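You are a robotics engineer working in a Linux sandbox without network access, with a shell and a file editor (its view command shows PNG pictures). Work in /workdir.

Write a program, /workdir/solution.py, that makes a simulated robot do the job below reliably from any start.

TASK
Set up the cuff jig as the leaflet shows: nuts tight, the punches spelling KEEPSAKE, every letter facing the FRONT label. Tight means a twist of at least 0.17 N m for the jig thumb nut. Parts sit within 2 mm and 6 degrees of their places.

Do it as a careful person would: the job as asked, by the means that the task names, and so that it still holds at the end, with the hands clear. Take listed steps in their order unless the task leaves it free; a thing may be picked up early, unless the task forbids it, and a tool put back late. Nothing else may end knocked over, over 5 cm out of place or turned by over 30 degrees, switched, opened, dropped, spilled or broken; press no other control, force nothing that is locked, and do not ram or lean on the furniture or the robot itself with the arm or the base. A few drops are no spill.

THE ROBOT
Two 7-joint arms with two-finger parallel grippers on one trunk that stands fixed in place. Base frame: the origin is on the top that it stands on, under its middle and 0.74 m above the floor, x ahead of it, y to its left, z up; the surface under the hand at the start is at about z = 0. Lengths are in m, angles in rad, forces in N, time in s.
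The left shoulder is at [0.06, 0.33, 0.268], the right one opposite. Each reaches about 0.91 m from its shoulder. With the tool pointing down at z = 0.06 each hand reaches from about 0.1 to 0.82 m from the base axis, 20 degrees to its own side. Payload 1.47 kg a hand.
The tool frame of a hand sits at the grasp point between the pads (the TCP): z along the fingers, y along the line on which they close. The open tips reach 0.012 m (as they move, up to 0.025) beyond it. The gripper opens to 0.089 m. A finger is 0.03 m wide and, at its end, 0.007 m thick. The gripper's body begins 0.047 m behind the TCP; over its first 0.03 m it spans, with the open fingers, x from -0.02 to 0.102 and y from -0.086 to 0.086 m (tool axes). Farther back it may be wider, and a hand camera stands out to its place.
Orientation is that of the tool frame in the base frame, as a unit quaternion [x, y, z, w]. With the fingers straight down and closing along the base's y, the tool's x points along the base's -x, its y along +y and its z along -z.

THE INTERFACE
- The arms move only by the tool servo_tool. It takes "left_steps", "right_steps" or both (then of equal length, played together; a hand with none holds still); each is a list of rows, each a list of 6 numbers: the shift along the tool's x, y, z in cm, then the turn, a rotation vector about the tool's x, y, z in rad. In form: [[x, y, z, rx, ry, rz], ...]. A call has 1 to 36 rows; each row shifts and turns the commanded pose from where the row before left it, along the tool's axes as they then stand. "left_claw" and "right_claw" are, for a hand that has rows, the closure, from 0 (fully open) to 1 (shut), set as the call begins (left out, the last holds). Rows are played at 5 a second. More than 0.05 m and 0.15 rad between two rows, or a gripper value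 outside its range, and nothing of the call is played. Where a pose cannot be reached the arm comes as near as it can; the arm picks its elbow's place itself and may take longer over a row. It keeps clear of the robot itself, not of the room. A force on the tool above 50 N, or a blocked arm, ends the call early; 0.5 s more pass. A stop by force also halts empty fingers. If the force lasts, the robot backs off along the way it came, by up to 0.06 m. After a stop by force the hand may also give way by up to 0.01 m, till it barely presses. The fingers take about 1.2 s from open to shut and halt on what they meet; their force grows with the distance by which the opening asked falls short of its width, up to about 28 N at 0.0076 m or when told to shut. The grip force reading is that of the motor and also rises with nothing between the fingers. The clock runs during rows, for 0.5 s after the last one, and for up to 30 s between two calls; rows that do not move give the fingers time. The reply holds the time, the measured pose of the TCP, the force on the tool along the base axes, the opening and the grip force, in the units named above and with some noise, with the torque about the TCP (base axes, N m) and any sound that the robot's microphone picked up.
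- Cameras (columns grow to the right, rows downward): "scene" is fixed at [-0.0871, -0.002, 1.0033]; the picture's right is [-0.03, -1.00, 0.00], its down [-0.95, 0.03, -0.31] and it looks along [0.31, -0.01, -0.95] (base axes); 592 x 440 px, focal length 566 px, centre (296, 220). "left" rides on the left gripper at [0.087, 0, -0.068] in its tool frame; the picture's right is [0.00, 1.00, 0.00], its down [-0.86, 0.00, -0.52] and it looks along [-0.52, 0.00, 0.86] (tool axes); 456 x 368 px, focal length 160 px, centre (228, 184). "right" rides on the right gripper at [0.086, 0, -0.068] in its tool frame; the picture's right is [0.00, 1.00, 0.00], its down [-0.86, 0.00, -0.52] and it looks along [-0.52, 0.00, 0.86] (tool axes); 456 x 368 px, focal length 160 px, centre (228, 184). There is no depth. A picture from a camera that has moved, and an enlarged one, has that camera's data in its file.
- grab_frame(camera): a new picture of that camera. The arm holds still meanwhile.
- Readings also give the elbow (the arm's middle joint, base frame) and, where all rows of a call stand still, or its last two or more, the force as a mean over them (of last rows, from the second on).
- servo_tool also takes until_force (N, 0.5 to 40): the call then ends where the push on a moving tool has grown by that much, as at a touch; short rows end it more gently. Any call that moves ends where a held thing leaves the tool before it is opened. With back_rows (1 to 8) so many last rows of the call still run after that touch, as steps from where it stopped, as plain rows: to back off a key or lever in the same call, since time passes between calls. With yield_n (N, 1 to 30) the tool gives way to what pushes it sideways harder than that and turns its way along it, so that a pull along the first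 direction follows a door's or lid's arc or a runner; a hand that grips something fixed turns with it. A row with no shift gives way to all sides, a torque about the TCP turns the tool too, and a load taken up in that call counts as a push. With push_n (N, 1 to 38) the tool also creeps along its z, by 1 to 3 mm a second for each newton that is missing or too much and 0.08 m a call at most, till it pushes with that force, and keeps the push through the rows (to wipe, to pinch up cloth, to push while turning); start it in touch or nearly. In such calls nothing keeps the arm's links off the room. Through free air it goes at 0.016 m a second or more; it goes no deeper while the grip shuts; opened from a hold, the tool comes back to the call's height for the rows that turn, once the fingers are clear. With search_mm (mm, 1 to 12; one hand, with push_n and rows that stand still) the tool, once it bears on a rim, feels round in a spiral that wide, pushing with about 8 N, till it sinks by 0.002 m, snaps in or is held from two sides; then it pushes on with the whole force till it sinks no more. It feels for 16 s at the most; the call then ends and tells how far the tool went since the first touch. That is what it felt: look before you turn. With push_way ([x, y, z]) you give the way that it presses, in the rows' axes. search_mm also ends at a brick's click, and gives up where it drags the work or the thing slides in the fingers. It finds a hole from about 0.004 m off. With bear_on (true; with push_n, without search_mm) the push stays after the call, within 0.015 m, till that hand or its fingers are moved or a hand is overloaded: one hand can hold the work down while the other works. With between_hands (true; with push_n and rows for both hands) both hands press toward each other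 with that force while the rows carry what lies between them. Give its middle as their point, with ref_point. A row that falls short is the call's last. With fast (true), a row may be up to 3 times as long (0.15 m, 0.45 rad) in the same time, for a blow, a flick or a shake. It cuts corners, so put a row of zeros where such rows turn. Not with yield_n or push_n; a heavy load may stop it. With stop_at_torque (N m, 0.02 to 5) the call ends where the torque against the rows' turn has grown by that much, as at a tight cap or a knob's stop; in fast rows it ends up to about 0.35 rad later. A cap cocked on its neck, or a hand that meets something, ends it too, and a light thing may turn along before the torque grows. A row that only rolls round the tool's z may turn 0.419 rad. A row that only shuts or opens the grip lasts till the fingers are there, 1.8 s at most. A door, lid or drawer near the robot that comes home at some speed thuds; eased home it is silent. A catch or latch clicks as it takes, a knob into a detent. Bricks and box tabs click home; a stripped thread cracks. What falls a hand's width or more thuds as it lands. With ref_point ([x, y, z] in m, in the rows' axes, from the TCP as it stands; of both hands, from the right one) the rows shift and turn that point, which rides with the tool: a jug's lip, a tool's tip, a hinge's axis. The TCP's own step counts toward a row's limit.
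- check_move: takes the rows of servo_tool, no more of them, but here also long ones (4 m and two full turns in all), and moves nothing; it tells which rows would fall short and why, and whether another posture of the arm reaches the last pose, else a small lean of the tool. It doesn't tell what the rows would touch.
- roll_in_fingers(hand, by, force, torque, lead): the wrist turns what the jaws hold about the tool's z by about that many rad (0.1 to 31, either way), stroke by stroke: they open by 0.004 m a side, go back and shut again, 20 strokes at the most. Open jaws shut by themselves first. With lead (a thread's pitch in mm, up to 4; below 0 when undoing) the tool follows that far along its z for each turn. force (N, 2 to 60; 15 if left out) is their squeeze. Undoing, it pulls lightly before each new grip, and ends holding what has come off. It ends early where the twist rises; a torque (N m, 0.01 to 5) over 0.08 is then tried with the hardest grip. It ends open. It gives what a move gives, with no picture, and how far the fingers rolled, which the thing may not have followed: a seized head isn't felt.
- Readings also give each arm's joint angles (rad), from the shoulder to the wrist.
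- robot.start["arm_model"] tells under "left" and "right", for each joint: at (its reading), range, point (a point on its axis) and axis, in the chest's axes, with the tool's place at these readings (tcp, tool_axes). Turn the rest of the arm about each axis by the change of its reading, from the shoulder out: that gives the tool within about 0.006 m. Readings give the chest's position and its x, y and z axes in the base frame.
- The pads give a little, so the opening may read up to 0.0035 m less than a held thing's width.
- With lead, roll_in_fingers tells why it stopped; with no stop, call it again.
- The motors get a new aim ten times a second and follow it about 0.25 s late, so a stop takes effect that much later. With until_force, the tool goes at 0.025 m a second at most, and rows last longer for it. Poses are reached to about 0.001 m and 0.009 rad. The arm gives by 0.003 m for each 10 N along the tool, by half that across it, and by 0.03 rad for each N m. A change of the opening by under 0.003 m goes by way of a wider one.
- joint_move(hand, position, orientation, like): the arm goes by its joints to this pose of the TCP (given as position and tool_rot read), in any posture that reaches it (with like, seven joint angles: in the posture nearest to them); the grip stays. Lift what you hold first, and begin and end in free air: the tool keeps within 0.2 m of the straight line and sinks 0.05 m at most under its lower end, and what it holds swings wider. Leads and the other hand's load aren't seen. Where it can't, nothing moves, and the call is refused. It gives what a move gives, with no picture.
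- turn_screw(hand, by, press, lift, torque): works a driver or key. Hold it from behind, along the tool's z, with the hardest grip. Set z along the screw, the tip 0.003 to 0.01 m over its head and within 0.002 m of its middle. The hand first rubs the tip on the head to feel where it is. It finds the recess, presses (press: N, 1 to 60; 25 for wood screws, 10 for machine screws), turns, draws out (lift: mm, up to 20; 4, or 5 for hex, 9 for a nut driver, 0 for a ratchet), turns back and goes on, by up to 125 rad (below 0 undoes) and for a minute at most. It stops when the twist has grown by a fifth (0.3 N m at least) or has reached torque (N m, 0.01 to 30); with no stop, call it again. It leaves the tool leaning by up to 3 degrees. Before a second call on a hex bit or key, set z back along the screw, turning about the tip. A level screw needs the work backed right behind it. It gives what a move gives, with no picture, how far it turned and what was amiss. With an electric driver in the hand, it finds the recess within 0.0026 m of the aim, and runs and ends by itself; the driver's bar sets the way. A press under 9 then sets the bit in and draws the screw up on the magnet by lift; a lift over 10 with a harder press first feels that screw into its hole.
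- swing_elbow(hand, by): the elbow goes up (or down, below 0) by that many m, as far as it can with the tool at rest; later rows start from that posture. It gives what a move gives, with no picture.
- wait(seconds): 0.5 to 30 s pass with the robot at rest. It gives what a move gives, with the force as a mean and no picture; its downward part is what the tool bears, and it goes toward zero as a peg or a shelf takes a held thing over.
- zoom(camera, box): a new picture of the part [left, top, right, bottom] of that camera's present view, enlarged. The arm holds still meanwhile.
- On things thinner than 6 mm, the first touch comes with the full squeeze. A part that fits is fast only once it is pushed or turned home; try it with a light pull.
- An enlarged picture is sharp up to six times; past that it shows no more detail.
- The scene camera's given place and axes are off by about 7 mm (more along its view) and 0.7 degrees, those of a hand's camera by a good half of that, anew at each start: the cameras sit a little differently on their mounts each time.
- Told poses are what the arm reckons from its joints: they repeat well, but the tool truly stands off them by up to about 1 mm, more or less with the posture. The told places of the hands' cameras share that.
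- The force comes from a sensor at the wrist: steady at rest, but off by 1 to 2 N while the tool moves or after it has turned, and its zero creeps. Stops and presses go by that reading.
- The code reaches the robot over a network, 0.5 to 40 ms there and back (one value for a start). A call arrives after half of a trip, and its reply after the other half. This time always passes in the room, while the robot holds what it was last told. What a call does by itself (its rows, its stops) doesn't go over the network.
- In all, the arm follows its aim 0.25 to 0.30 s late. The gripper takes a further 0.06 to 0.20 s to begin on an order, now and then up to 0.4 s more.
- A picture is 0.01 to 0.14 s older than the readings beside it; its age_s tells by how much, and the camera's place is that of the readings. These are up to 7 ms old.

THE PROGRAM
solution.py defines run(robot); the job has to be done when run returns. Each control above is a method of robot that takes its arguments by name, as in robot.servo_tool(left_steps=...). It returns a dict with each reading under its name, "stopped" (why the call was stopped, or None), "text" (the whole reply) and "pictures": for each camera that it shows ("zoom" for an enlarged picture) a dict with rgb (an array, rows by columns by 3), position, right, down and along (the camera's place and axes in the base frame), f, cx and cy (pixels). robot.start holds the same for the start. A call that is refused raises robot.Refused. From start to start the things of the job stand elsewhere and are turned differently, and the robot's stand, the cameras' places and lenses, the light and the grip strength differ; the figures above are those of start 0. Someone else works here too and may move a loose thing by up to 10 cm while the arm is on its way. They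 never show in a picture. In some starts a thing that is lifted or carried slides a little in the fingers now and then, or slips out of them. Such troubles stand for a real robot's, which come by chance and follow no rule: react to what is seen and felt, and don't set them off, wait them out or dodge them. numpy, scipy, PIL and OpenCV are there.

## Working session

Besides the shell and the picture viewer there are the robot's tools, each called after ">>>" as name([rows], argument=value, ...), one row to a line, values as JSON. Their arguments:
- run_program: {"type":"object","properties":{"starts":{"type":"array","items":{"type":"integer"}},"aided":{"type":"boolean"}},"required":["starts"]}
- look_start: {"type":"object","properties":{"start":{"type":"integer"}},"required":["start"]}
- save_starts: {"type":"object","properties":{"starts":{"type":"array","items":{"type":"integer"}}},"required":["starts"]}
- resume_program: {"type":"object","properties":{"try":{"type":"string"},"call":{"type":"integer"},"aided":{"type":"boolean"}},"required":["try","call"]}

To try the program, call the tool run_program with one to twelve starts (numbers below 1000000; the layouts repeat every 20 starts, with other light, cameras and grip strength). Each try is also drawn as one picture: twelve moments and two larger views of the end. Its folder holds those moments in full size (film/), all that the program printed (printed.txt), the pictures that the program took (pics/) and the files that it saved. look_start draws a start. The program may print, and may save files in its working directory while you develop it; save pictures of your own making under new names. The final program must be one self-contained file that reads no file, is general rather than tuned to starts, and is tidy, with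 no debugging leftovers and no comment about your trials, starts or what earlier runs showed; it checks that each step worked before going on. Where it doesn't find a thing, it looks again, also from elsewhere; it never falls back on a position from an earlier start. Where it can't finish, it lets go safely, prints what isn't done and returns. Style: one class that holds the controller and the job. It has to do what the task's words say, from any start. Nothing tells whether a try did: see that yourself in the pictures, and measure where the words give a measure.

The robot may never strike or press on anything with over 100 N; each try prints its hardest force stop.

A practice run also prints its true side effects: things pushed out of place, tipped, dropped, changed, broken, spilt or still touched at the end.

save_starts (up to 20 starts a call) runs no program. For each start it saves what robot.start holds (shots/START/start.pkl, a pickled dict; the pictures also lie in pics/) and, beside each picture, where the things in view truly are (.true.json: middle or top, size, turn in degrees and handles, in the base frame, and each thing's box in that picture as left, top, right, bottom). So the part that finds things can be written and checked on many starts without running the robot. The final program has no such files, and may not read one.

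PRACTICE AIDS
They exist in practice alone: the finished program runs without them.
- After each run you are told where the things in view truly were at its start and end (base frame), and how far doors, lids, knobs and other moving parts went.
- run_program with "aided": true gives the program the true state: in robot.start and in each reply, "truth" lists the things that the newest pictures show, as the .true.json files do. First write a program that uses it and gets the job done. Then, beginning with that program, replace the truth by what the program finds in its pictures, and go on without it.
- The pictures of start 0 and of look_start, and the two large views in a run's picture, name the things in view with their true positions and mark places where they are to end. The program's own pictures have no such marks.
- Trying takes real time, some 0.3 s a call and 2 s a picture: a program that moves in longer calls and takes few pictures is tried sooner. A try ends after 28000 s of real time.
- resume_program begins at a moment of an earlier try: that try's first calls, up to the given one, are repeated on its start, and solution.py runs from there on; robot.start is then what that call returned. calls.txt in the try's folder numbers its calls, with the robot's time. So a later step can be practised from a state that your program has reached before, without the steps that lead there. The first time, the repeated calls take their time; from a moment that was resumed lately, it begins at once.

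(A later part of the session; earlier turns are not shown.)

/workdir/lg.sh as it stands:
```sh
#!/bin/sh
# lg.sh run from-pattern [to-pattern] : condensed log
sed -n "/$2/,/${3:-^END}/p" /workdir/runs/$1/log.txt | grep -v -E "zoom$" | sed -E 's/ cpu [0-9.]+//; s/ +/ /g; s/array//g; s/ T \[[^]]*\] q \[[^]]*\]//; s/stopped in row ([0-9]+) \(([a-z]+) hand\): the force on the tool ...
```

```bash
cd /workdir && sed -i "s/s\/array\/\/g;/s\/array\/\/g; s\/\\\\{.head pan, tilt.: \\\\[[^]]*\\\\]\/\/;/" lg.sh; ./lg.sh 013_start5 '>> mount punch 3'  | grep -v -E "settle|w 88.*\] \}$|joint.*\}$|servo.*w 1.*\}$|carry|pick.*True" | cut -c1-170 | head -95
```

```text
>> mount punch 3 (E) call 361
 plan punch 3 (E) -> ('grasp', ([ 10. , -0. , 39.8, -180. , 0. , 0. ]), 'guide bar', ([-21., 0., 20., 0., 0., 0.])) 
 track punch 3 (E) -> [260.2 129.3 47.2 -0.2 -0.8 -90. ] [0.93] ERR [0.2 0.3 0.2] tilt 0/0.8
 track guide bar -> [200.3 -70.5 51.7 -0.2 -0.2 -89.9] [0.76] ERR [ 0.3 -1.5 -0.3] tilt 0/0.3
 sight punch 3 (E) -> [200.2 -49.5 71.6 -0.2 -0.2 -89.9] slid [-0.2 0. 0.1 -0. -0.4 0. ] ERR [-0. 0.7 -0. ] tilt 0/0.2
 track guide bar -> [200.4 -70.2 51.7 -0.2 -0.2 -90. ] [0.91] ERR [ 0.4 -1.2 -0.3] tilt 0/0.3
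 sight punch 3 (E) -> [200.4 -49.1 71.6 -0.2 -0.2 -90. ] slid [-0. 0. 0.1 -0. 0. 0. ] ERR [-0.4 0.9 -0.4] tilt 0/0.4
 . 376 servo r t 909.3 [200.5 -58.2 111.6 90.2 0.7 -0.1] w 10.1 F [-0.1, 0.9, 0.7] TOUCH 12
 lower [ 200.5 -58.9 111.3 126.9 -127. 0.7] -> 0.2816246991369411 
 put punch 3 (E) -> True 
 track punch 3 (E) -> [200.8 -48.6 71.9 0.4 -0. -89.7] [0.96] ERR [-0.2 0.4 -0.1] tilt 0/0.4
 seated punch 3 (E) -> True [0.1 0.3 0.3 0.3 0.5 0.1]
 seated punch 3 (E) -> True [0.1 0.3 0.3 0.3 0.5 0.1]
>> mount punch 4 (P) call 379
 plan punch 4 (P) -> ('grasp', ([ 10. , 0. , 39.8, 0. , 180. , 0. ]), 'guide bar', ([-7., 0., 20., 0., 0., 0.])) 
 track punch 4 (P) -> [199.9 129.2 47.4 -0.5 -0.5 -91.1] [0.98] ERR [-0.1 0.2 0.4] tilt 0/0.6
 track guide bar -> [200.2 -69.6 51.7 -0.2 -0.2 -90. ] [0.48] ERR [ 0.2 -0.6 -0.3] tilt 0/0.3
 sight punch 4 (P) -> [200.2 -62.5 71.7 -0.2 -0.2 -90. ] slid [-0. -0. -0. -0. 0.2 -0. ] ERR [ 0.2 -0. -0.1] tilt 0/0.0
 track guide bar -> [200.4 -69.6 51.7 -0.2 -0.2 -90. ] [0.48] ERR [ 0.4 -0.6 -0.3] tilt 0/0.3
 sight punch 4 (P) -> [200.4 -62.5 71.7 -0.2 -0.2 -90. ] slid [ -1.5 -0. 0.3 0. -17. -0. ] ERR [-0.1 -2.1 0.1] tilt 0/17.6
 track guide bar -> [200.7 -69.5 51.7 -0.2 -0.2 -89.8] [0.7] ERR [ 0.7 -0.5 -0.3] tilt 0/0.3
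 sight punch 4 (P) -> [200.6 -62.4 71.7 -0.2 -0.2 -89.8] slid [-0.8 -0. -0.5 0. -0.6 -0. ] ERR [-0.4 -1.2 0.7] tilt 12/0.6
 . 399 servo r t 937.1 [200.5 -80.9 132.4 -89.9 17.6 0.3] w 10.1 F [-0.4, -0.2, 0.2] TOUCH 4
 lower [ 200.7 -81.5 107.3 -117.8 -118.2 -17.8] -> 25.07414914543429 
 track guide bar -> [200.4 -69.7 51.7 -0.2 -0.2 -89.5] [0.79] ERR [ 0.4 -0.7 -0.3] tilt 0/0.3
 sight punch 4 (P) -> [200.3 -62.7 71.7 -0.2 -0.2 -89.5] slid [-0.4 -0. -0.2 0. -0.2 -0. ] ERR [ 0.4 -0.3 0.9] tilt 9/0.6
 . 402 servo r t 939.3 [200.9 -80.3 132.7 -89.4 17.1 0.3] w 10.1 F [0.0, -0.2, 0.0] TOUCH 4
 lower [ 200.6 -81.4 107.2 -117.3 -118.4 -18. ] -> 25.47347360311045 
 track guide bar -> [200.4 -70.1 51.7 -0.2 -0.2 -90. ] [0.71] ERR [ 0.4 -1.1 -0.3] tilt 0/0.3
 sight punch 4 (P) -> [200.3 -63. 71.7 -0.2 -0.2 -90. ] slid [-3.7 -0. 4. -0. -2. -0. ] ERR [-0.3 -2.5 -4.4] tilt 9/2.4
 track guide bar -> [200.7 -69.2 51.7 -0.2 -0.2 -90.2] [0.88] ERR [ 0.7 -0.2 -0.3] tilt 0/0.3
 sight punch 4 (P) -> [200.7 -62.1 71.7 -0.2 -0.2 -90.2] slid [ 0.3 -0. 0.3 -0. 0.5 -0. ] ERR [ 0.1 -1.1 -4.6] tilt 10/0.2
 . 409 servo r t 944.6 [202.1 -78.7 132. -90.1 19.3 0.2] w 10.1 F [0.0, -1.1, 0.2] TOUCH 6
 . 410 servo r t 945.6 [202.2 -78.6 132. -90.1 19.5 0.3] w 10.1 F [0.0, -0.7, 0.5] TOUCH 2
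 lower [ 200.7 -80. 111.8 -117.3 -116.8 -19.5] -> 20.17878144355427 
 track guide bar -> [201. -69. 51.7 -0.2 -0.2 -90. ] [0.78] ERR [ 1. 0. -0.3] tilt 0/0.3
 sight punch 4 (P) -> [201. -61.9 71.7 -0.2 -0.2 -90. ] slid [-5.9 0. 7.8 0. -0.3 0. ] ERR [ -0.3 -3.3 -13.6] tilt 6/0.6
 put punch 4 (P) -> False 
 plan punch 4 (P) -> ('grasp', ([ 15.4, 0.1, 49.3, -0. , -160.5, 0. ]), 'rack', ([ 17., -30., 39., -0., -0., -90.])) 
 track rack -> [229.9 146.5 8.4 -0. 0. -89.8] [0.88] 
 sight punch 4 (P) -> [ 199.9 129.4 47.4 -0. -0. -179.8] slid [ 1.8 0. 4.9 -0. 3.6 -0. ] ERR [ 0.4 -0.2 -18. ] tilt 6/3.8
 track rack -> None [0.4] 
 sight punch 4 (P) -> None slid [ 2.6 -0. -7.8 0. -1.1 -0. ] ERR [-1. -0.1 -9.9] tilt 2/1.2
>> locate rack call 416
 recognise rack -> [230.1 146.3 8. -0. 0. -89.9] [0.9] 
 track rack -> [229.8 146.5 8. 0. 0. -89.9] [0.6] 
 sight punch 4 (P) -> [ 199.8 129.4 47. -0. 0. -179.9] slid [ 0. 0. -0.1 0. -0.2 0. ] ERR [-0.3 -0.1 -9.9] tilt 3/0.4
 track rack -> None [0.4] 
 sight punch 4 (P) -> None slid [ 0. -0. -0.1 0. -0. 0. ] ERR [-0.1 0.5 -9.8] tilt 4/0.3
 . 429 servo r t 975.1 [ 183.4 128.7 100.7 -179.9 17.2 0.4] w 10.1 F [-0.3, 0.1, 0.3] TOUCH 10
 . 430 servo r t 976.1 [ 183.3 128.7 100.7 -179.9 17.2 0.4] w 10.1 F [0.1, -0.5, 0.4] TOUCH 3
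 lower [ 183.5 129.1 92.7 -178. -0.1 -26.9] -> 8.007040040917886 
 track rack -> None [0.4] 
 sight punch 4 (P) -> None slid [ 0.1 0. -0.1 0. -0. 0. ] ERR [-0.3 0.6 -9.6] tilt 4/0.3
 lower [ 183.5 129.2 92.6 -178. -0.1 -27. ] -> -1.9820448374181865 
 put punch 4 (P) -> True 
 track punch 4 (P) -> [ 199.1 129.6 45.1 -0.8 0.7 -179.7] [0.88] ERR [-1.9 0.6 -1.9] tilt 0/0.7
 seated punch 4 (P) -> False [-192.2 -0.7 -25.7 -1. 0.2 -89.9]
>> mount punch 4 (P) call 436
 plan punch 4 (P) -> ('grasp', ([ 10. , -0. , 39.8, -180. , 0. , 0. ]), 'guide bar', ([-7., 0., 20., 0., 0., 0.])) 
 track punch 4 (P) -> [ 199.5 129.7 45.1 -2.3 -0.3 -179.7] [0.9] ERR [-1.5 0.7 -1.9] tilt 0/1.5
 track guide bar -> [200.7 -69.4 51.7 -0.2 -0.2 -90.1] [0.8] ERR [ 0.7 -0.4 -0.3] tilt 0/0.3
 sight punch 4 (P) -> [200.7 -62.3 71.7 -0.2 -0.2 -90.1] slid [-0.1 0. -0. 0. 0.1 0. ] ERR [ 0.1 -1.7 -2.2] tilt 2/0.1
 track guide bar -> [200.2 -70.3 51.7 -0.2 -0.2 -90. ] [0.9] ERR [ 0.2 -1.3 -0.3] tilt 0/0.3
 sight punch 4 (P) -> [200.2 -63.2 71.6 -0.2 -0.2 -90. ] slid [-6.3 -0. 5.7 -0. 6.9 -0. ] ERR [ 0.1 4.2 -8. ] tilt 1/7.4
 track guide bar -> [200.2 -70. 51.7 -0.2 -0.2 -90. ] [0.83] ERR [ 0.2 -1. -0.3] tilt 0/0.3
 sight punch 4 (P) -> [200.2 -62.9 71.7 -0.2 -0.2 -90. ] slid [ 0.1 -0. -0.1 0. -0. -0. ] ERR [-0.4 5.6 -6.8] tilt 8/0.2
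 . 454 servo r t 1012.2 [200.3 -83.6 125.3 90.1 -7.5 -0.3] w 10.1 F [0.5, 1.5, -0.2] TOUCH 10
 . 455 servo r t 1013.8 [200.3 -82.5 118.2 90.1 -7.4 -0.4] w 10.1 F [0.7, 4.3, -2.8] TOUCH 5
 lower [ 200.2 -84.3 114.3 -123.8 123.9 7.2] -> 3.8542227275125214 
 put punch 4 (P) -> True 
 track punch 4 (P) -> [200.6 -60.3 75.8 0.1 -0.1 -89.6] [0.95] ERR [-0.4 1.7 3.8] tilt 0/0.2
 seated punch 4 (P) -> False [-2.1 0.1 4.1 0.2 0.3 0.1]
>> review call 458
>> locate jig call 459
 recognise jig -> [200.1 -69.8 9. -0. 0. -90.1] [0.6] ERR [0.1 0.2 0.5] tilt 0/0.0
 recognise guide bar -> [200.7 -69.2 51.3 0.2 0.2 -89.9] [('chamfer', 0.0), 0.66, 0.63] ERR [ 0.7 -0.2 -0.7] tilt 0/0.2
 seated guide bar -> False [-0.6 0.7 -1.7 0. 0.2 0.2]
 recognise left nut -> [200. 22.5 69. 0. -0. 25.3] [0.92, 0.53] ERR [ 0. 0.5 -0. ] tilt 0/0.0
 seated left nut -> True [ -0.4 -0.1 -7. 0. -0. 115.3]
 recognise right nut -> [ 200.6 -161.9 68.5 0. -0. 18.1] [0.85, 0.47] ERR [ 0.6 0.1 -0.5] tilt 0/0.0
 seated right nut -> True [ 0.1 0.6 -7.5 0. -0. 108.2]
 recognise punch 1 (K) -> [200.2 -20.5 72.3 -0.4 -0.1 -96.2] ['K0.88', 0.83, 0.69] ERR [-0.8 -0.5 0.3] tilt 0/0.4
 seated punch 1 (K) -> False [ 0.2 -0.4 0.8 -0.2 -0.6 -6.3]
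 recognise punch 2 (E) -> [200.9 -34. 72.1 0.5 0.2 -89.4] ['E0.90', 0.89, 0.77] ERR [-0.1 0. 0.1] tilt 0/0.5
 seated punch 2 (E) -> True [-0.3 0.2 0.7 0.2 0.2 0.5]
 recognise punch 3 (E) -> [200.9 -48.5 72.1 0.6 -0.1 -90.2] ['E0.90', 0.84, 0.71] ERR [-0.1 0.5 0.1] tilt 0/0.5
 seated punch 3 (E) -> True [ 0.2 0.2 0.7 0.4 0. -0.3]
 seated punch 4 (P) -> False [-2. -0.1 4.5 0.2 -0.2 0.3]
>> mount guide bar call 474
 plan guide bar -> ('grasp', ([-20. , 0. , 19.8, 0. , 180. , 0. ]), 'jig', ([ 0., 0., 44., 0., 0., 180.])) 
 . 476 servo r t 1047.2 [200.8 -49. 152.8 -90. -0. 0. ] w 35.3 F [0.1, 0.0, -0.2] }
 . 477 servo r t 1048.3 [200.6 -49.5 103.3 -90. 0.4 0.1] w 35.3 F [-0.1, -0.3, -0.3] }
 track guide bar -> [200.5 -69.3 51.3 0.2 0.2 -90. ] [0.96] ERR [ 0.5 -0.3 -0.7] tilt 0/0.2
 . 480 servo r t 1049.1 [200.6 -49.8 95.3 -90. 0.6 0.1] w 35.3 F [0.1, -0.4, -0.2] }
```

```bash
cd /workdir && ./lg.sh 013_start12 '>> mount punch 4'  | grep -v -E "settle|w 88.*\] \}? ?$|joint.*\] \}? ?$|servo.*w 1.*\] \}? ?$|carry|pick.*True" | cut -c1-170 | head -75
```

```text
>> mount punch 4 (P) call 391
 plan punch 4 (P) -> ('grasp', ([ 10. , -0. , 39.8, -180. , 0. , 0. ]), 'guide bar', ([-7., 0., 20., 0., 0., 0.])) 
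 track punch 4 (P) -> [299.6 179.1 46.8 0.2 0.2 -91. ] [0.85] ERR [-0.4 0.1 -0.2] tilt 0/0.2
 track guide bar -> [299.2 -20.9 50.4 0. 0. -89.9] [0.79] ERR [-0.8 0.1 -1.6] tilt 0/0.0
 sight punch 4 (P) -> [299.2 -13.9 70.5 0. 0. -89.9] slid [-0.2 0. -0.1 -0. 0.2 0. ] ERR [-0. -0.1 -0.3] tilt 1/0.4
 track guide bar -> [299.2 -21.1 50.4 0. 0. -90. ] [1.0] ERR [-0.8 -0.1 -1.6] tilt 0/0.0
 sight punch 4 (P) -> [299.2 -14.1 70.5 0. 0. -90. ] slid [-0.1 0. 0.1 -0. 0.2 0. ] ERR [ 0.1 0.1 -1. ] tilt 1/0.7
 . 405 servo r t 987.3 [299.5 -23.3 111.8 90.2 0.2 0. ] w 10.0 F [0.1, -0.1, 0.4] TOUCH 12
 lower [ 299.3 -24.7 110.5 -127. 127.1 0.5] -> 1.2874740076560727 
 put punch 4 (P) -> True 
 track punch 4 (P) -> [299.4 -13.5 71.6 0.7 -0. -90.2] [1.0] ERR [-0.6 0.5 -0.4] tilt 0/0.6
 seated punch 4 (P) -> True [-0. 0.1 1.1 0.4 0.4 -0.2]
 seated punch 4 (P) -> True [-0. 0.1 1.1 0.4 0.4 -0.2]
>> mount punch 5 (S) call 408
 plan punch 5 (S) -> ('grasp', ([ 10. , -0. , 39.8, -180. , 0. , 0. ]), 'guide bar', ([ 7., 0., 20., 0., 0., 0.])) 
 track punch 5 (S) -> [359.5 247. 46.3 0.5 -0.3 91.6] [0.98] ERR [-0.5 -0. -0.7] tilt 0/0.5
 track guide bar -> [299.5 -21. 50.4 0. 0. -90. ] [0.9] ERR [-0.5 -0. -1.6] tilt 0/0.0
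 sight punch 5 (S) -> [299.4 -28. 70.4 0. 0. -90. ] slid [-0.3 0. 0. -0. -0.5 0. ] ERR [ 0.1 0.4 -0.3] tilt 0/0.2
 track guide bar -> [299.5 -21.2 50.4 0. 0. -90. ] [1.0] ERR [-0.5 -0.2 -1.6] tilt 0/0.0
 sight punch 5 (S) -> [299.5 -28.2 70.4 0. 0. -90. ] slid [-0.1 0. 0.1 -0. 0.2 -0. ] ERR [-0.4 0.8 -1.1] tilt 0/0.1
 . 425 servo r t 1017.9 [299.6 -37. 110.4 89.9 0.4 0.1] w 10.0 F [0.2, -0.3, 0.3] TOUCH 12
 lower [ 299.6 -38.3 109.7 127.1 -127.1 0.4] -> 0.7006276004073442 
 put punch 5 (S) -> True 
 track punch 5 (S) -> [299.3 -27. 71.1 0.5 -0.2 -89.8] [0.98] ERR [ 0.3 1. -0.9] tilt 0/0.4
 seated punch 5 (S) -> True [-0.5 -0. 0.7 0.4 0.2 0.2]
 seated punch 5 (S) -> True [-0.5 -0. 0.7 0.4 0.2 0.2]
>> mount punch 6 (A) call 428
 plan punch 6 (A) -> ('grasp', ([ 10. , -0. , 39.8, -180. , 0. , 0. ]), 'guide bar', ([21., 0., 20., 0., 0., 0.])) 
 track punch 6 (A) -> [299.1 213.1 46.6 -0.6 -0.2 -88.4] [0.87] ERR [-0.9 0.1 -0.4] tilt 0/0.5
 track guide bar -> [299.3 -20.9 50.4 0. 0. -90.1] [0.9] ERR [-0.7 0.1 -1.6] tilt 0/0.0
 sight punch 6 (A) -> [299.2 -41.9 70.4 0. 0. -90.1] slid [ 0.1 0. 0.4 -0. 0.4 0. ] ERR [-0.8 -1.6 1.9] tilt 0/0.1
 track guide bar -> [299.2 -20.6 50.5 0. 0. -90. ] [0.88] ERR [-0.8 0.4 -1.5] tilt 0/0.0
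 sight punch 6 (A) -> [299.2 -41.6 70.4 0. 0. -90. ] slid [-0.1 0. -0. 0. 0.3 0. ] ERR [-0.1 -0.6 2.1] tilt 0/0.5
 . 442 servo r t 1040.0 [299. -52.6 121.4 89.7 -0.1 0.1] w 10.0 F [0.1, -1.4, -0.4] TOUCH 9
 . 443 servo r t 1041.6 [299. -52.5 113.4 89.8 0. 0.2] w 10.0 F [-0.4, -1.4, 0.4] TOUCH 5
 lower [ 299.2 -52.1 109.7 -126.9 126.9 0.8] -> 3.6674384703388654 
 put punch 6 (A) -> True 
 track punch 6 (A) -> [299.1 -43. 74. 0.9 -0. -90.3] [1.0] ERR [ 0.1 -1. 2. ] tilt 0/0.8
 seated punch 6 (A) -> False [ 1.5 -0.3 3.5 0.6 0.6 -0.3]
>> review call 446
>> locate jig call 447
 recognise jig -> [299. -20.5 8.1 -0. 0. -90. ] [0.68] ERR [ 0. -0.5 -0.4] tilt 0/0.0
 recognise guide bar -> [299.1 -20.6 51.1 -0. -0. -90. ] [('chamfer', 0.0), 0.66, 0.36] ERR [-0.9 0.4 -0.9] tilt 0/0.1
 seated guide bar -> True [ 0.1 0.1 -1. 0. -0.1 0. ]
 recognise left nut -> [298.9 71.9 68.1 0. -0. 121.8] [0.91, 0.49] ERR [-1.1 -0.1 -0.9] tilt 0/0.0
 seated left nut -> True [ -0.4 -0.2 -7. 0. 0. -148.2]
 recognise right nut -> [ 298.9 -112.3 68.6 -0. -0. -98.6] [0.87, 0.53] ERR [-0.1 -0.3 -0.4] tilt 0/0.0
 seated right nut -> True [-0.2 -0.1 -6.5 0. -0. -8.6]
 recognise punch 1 (K) -> [300.3 29.3 71.6 3. -0.8 -87.2] ['K0.93', 0.64, 0.58] ERR [ 1.3 0.3 -0.4] tilt 0/2.8
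>> locate punch 1 (K) call 462
 recognise punch 1 (K) -> [298.9 28.2 71.4 -0.6 -0.3 -90.2] ['K0.94', 0.94, 0.95, 0.94, 0.78, 0.78, 0.78, 0.77, 0.78, 0.78] ERR [-0.1 -0.8 -0.6] tilt 0/0.6
 seated punch 1 (K) -> True [ 0.2 -0.2 0.3 -0.2 -0.5 -0.2]
 recognise punch 2 (E) -> [299. 14.5 71.6 0.1 -0. -89.1] ['E0.90', 0.76, 0.66] ERR [-0. -0.5 -0.4] tilt 0/0.1
 seated punch 2 (E) -> True [-0.1 -0.2 0.5 0. 0.1 0.9]
 recognise punch 3 (E) -> [299.8 0.3 71.7 0.7 -0.2 -88.6] ['E0.89', 0.79, 0.68] ERR [-0.2 0.3 -0.3] tilt 0/0.7
 seated punch 3 (E) -> True [0.2 0.6 0.6 0.6 0.4 1.4]
 recognise punch 4 (P) -> [299.3 -13.7 71.5 0.4 0. -89.7] ['P0.92', 0.85, 0.67] ERR [-0.7 0.3 -0.5] tilt 0/0.4
 seated punch 4 (P) -> True [0.2 0.2 0.4 0.3 0.3 0.4]
 recognise punch 5 (S) -> [299.2 -27.9 71.7 -0.2 0.3 90.8] ['S0.86', 0.85, 0.66] ERR [ 0.2 0.1 -0.3] tilt 0/0.3
 seated punch 5 (S) -> False [ 0.3 0.1 0.6 0.4 -0.1 -179.2]
 seated punch 6 (A) -> False [ 1.4 -0. 2.8 0.6 0.6 -0.3]
>> mount punch 5 (S) call 468
 plan punch 5 (S) -> None 
 plan punch 5 (S) -> None 
 plan_drag punch 5 (S) -> [2] 
 . 470 servo r t 1091.8 [298.8 -22.7 163.1 -37.8 0.2 -0.1] w 0.0 F [0.9, 1.7, -3.5] 
 . 471 servo r t 1092.6 [299.7 -23.6 162.8 -37.8 0.2 -0.1] w 0.0 F [0.8, 1.6, -3.6] 
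 . 472 servo r t 1095.2 [299.1 -22.4 131.1 -37.9 -0.2 0.1] w 0.0 F [0.0, 0.1, 0.9] TOUCH 10
 . 473 servo r t 1098.2 [334. -22.6 122.2 -38.2 -0.5 0. ] w 0.0 F [0.3, 0.1, 0.1] 
 . 474 servo r t 1099.3 [333.8 -22.8 157.9 -38.2 -0.5 0. ] w 0.0 F [0.0, 0.1, 0.0] 
 drag punch 5 (S) -> None 
>> locate punch 5 (S) call 475
 recognise punch 5 (S) -> [299.1 -27.9 71.4 -0. 0.1 89.3] ['S0.88', 0.85, 0.85, 0.85, 0.7, 0.7, 0.7, 0.7, 0.7, 0.7] ERR [ 0.1 0.1 -0.6] tilt 0/0.1
 seated punch 5 (S) -> False [ 0.3 -0.1 0.2 -0.1 0.1 179.3]
>> review call 481
```

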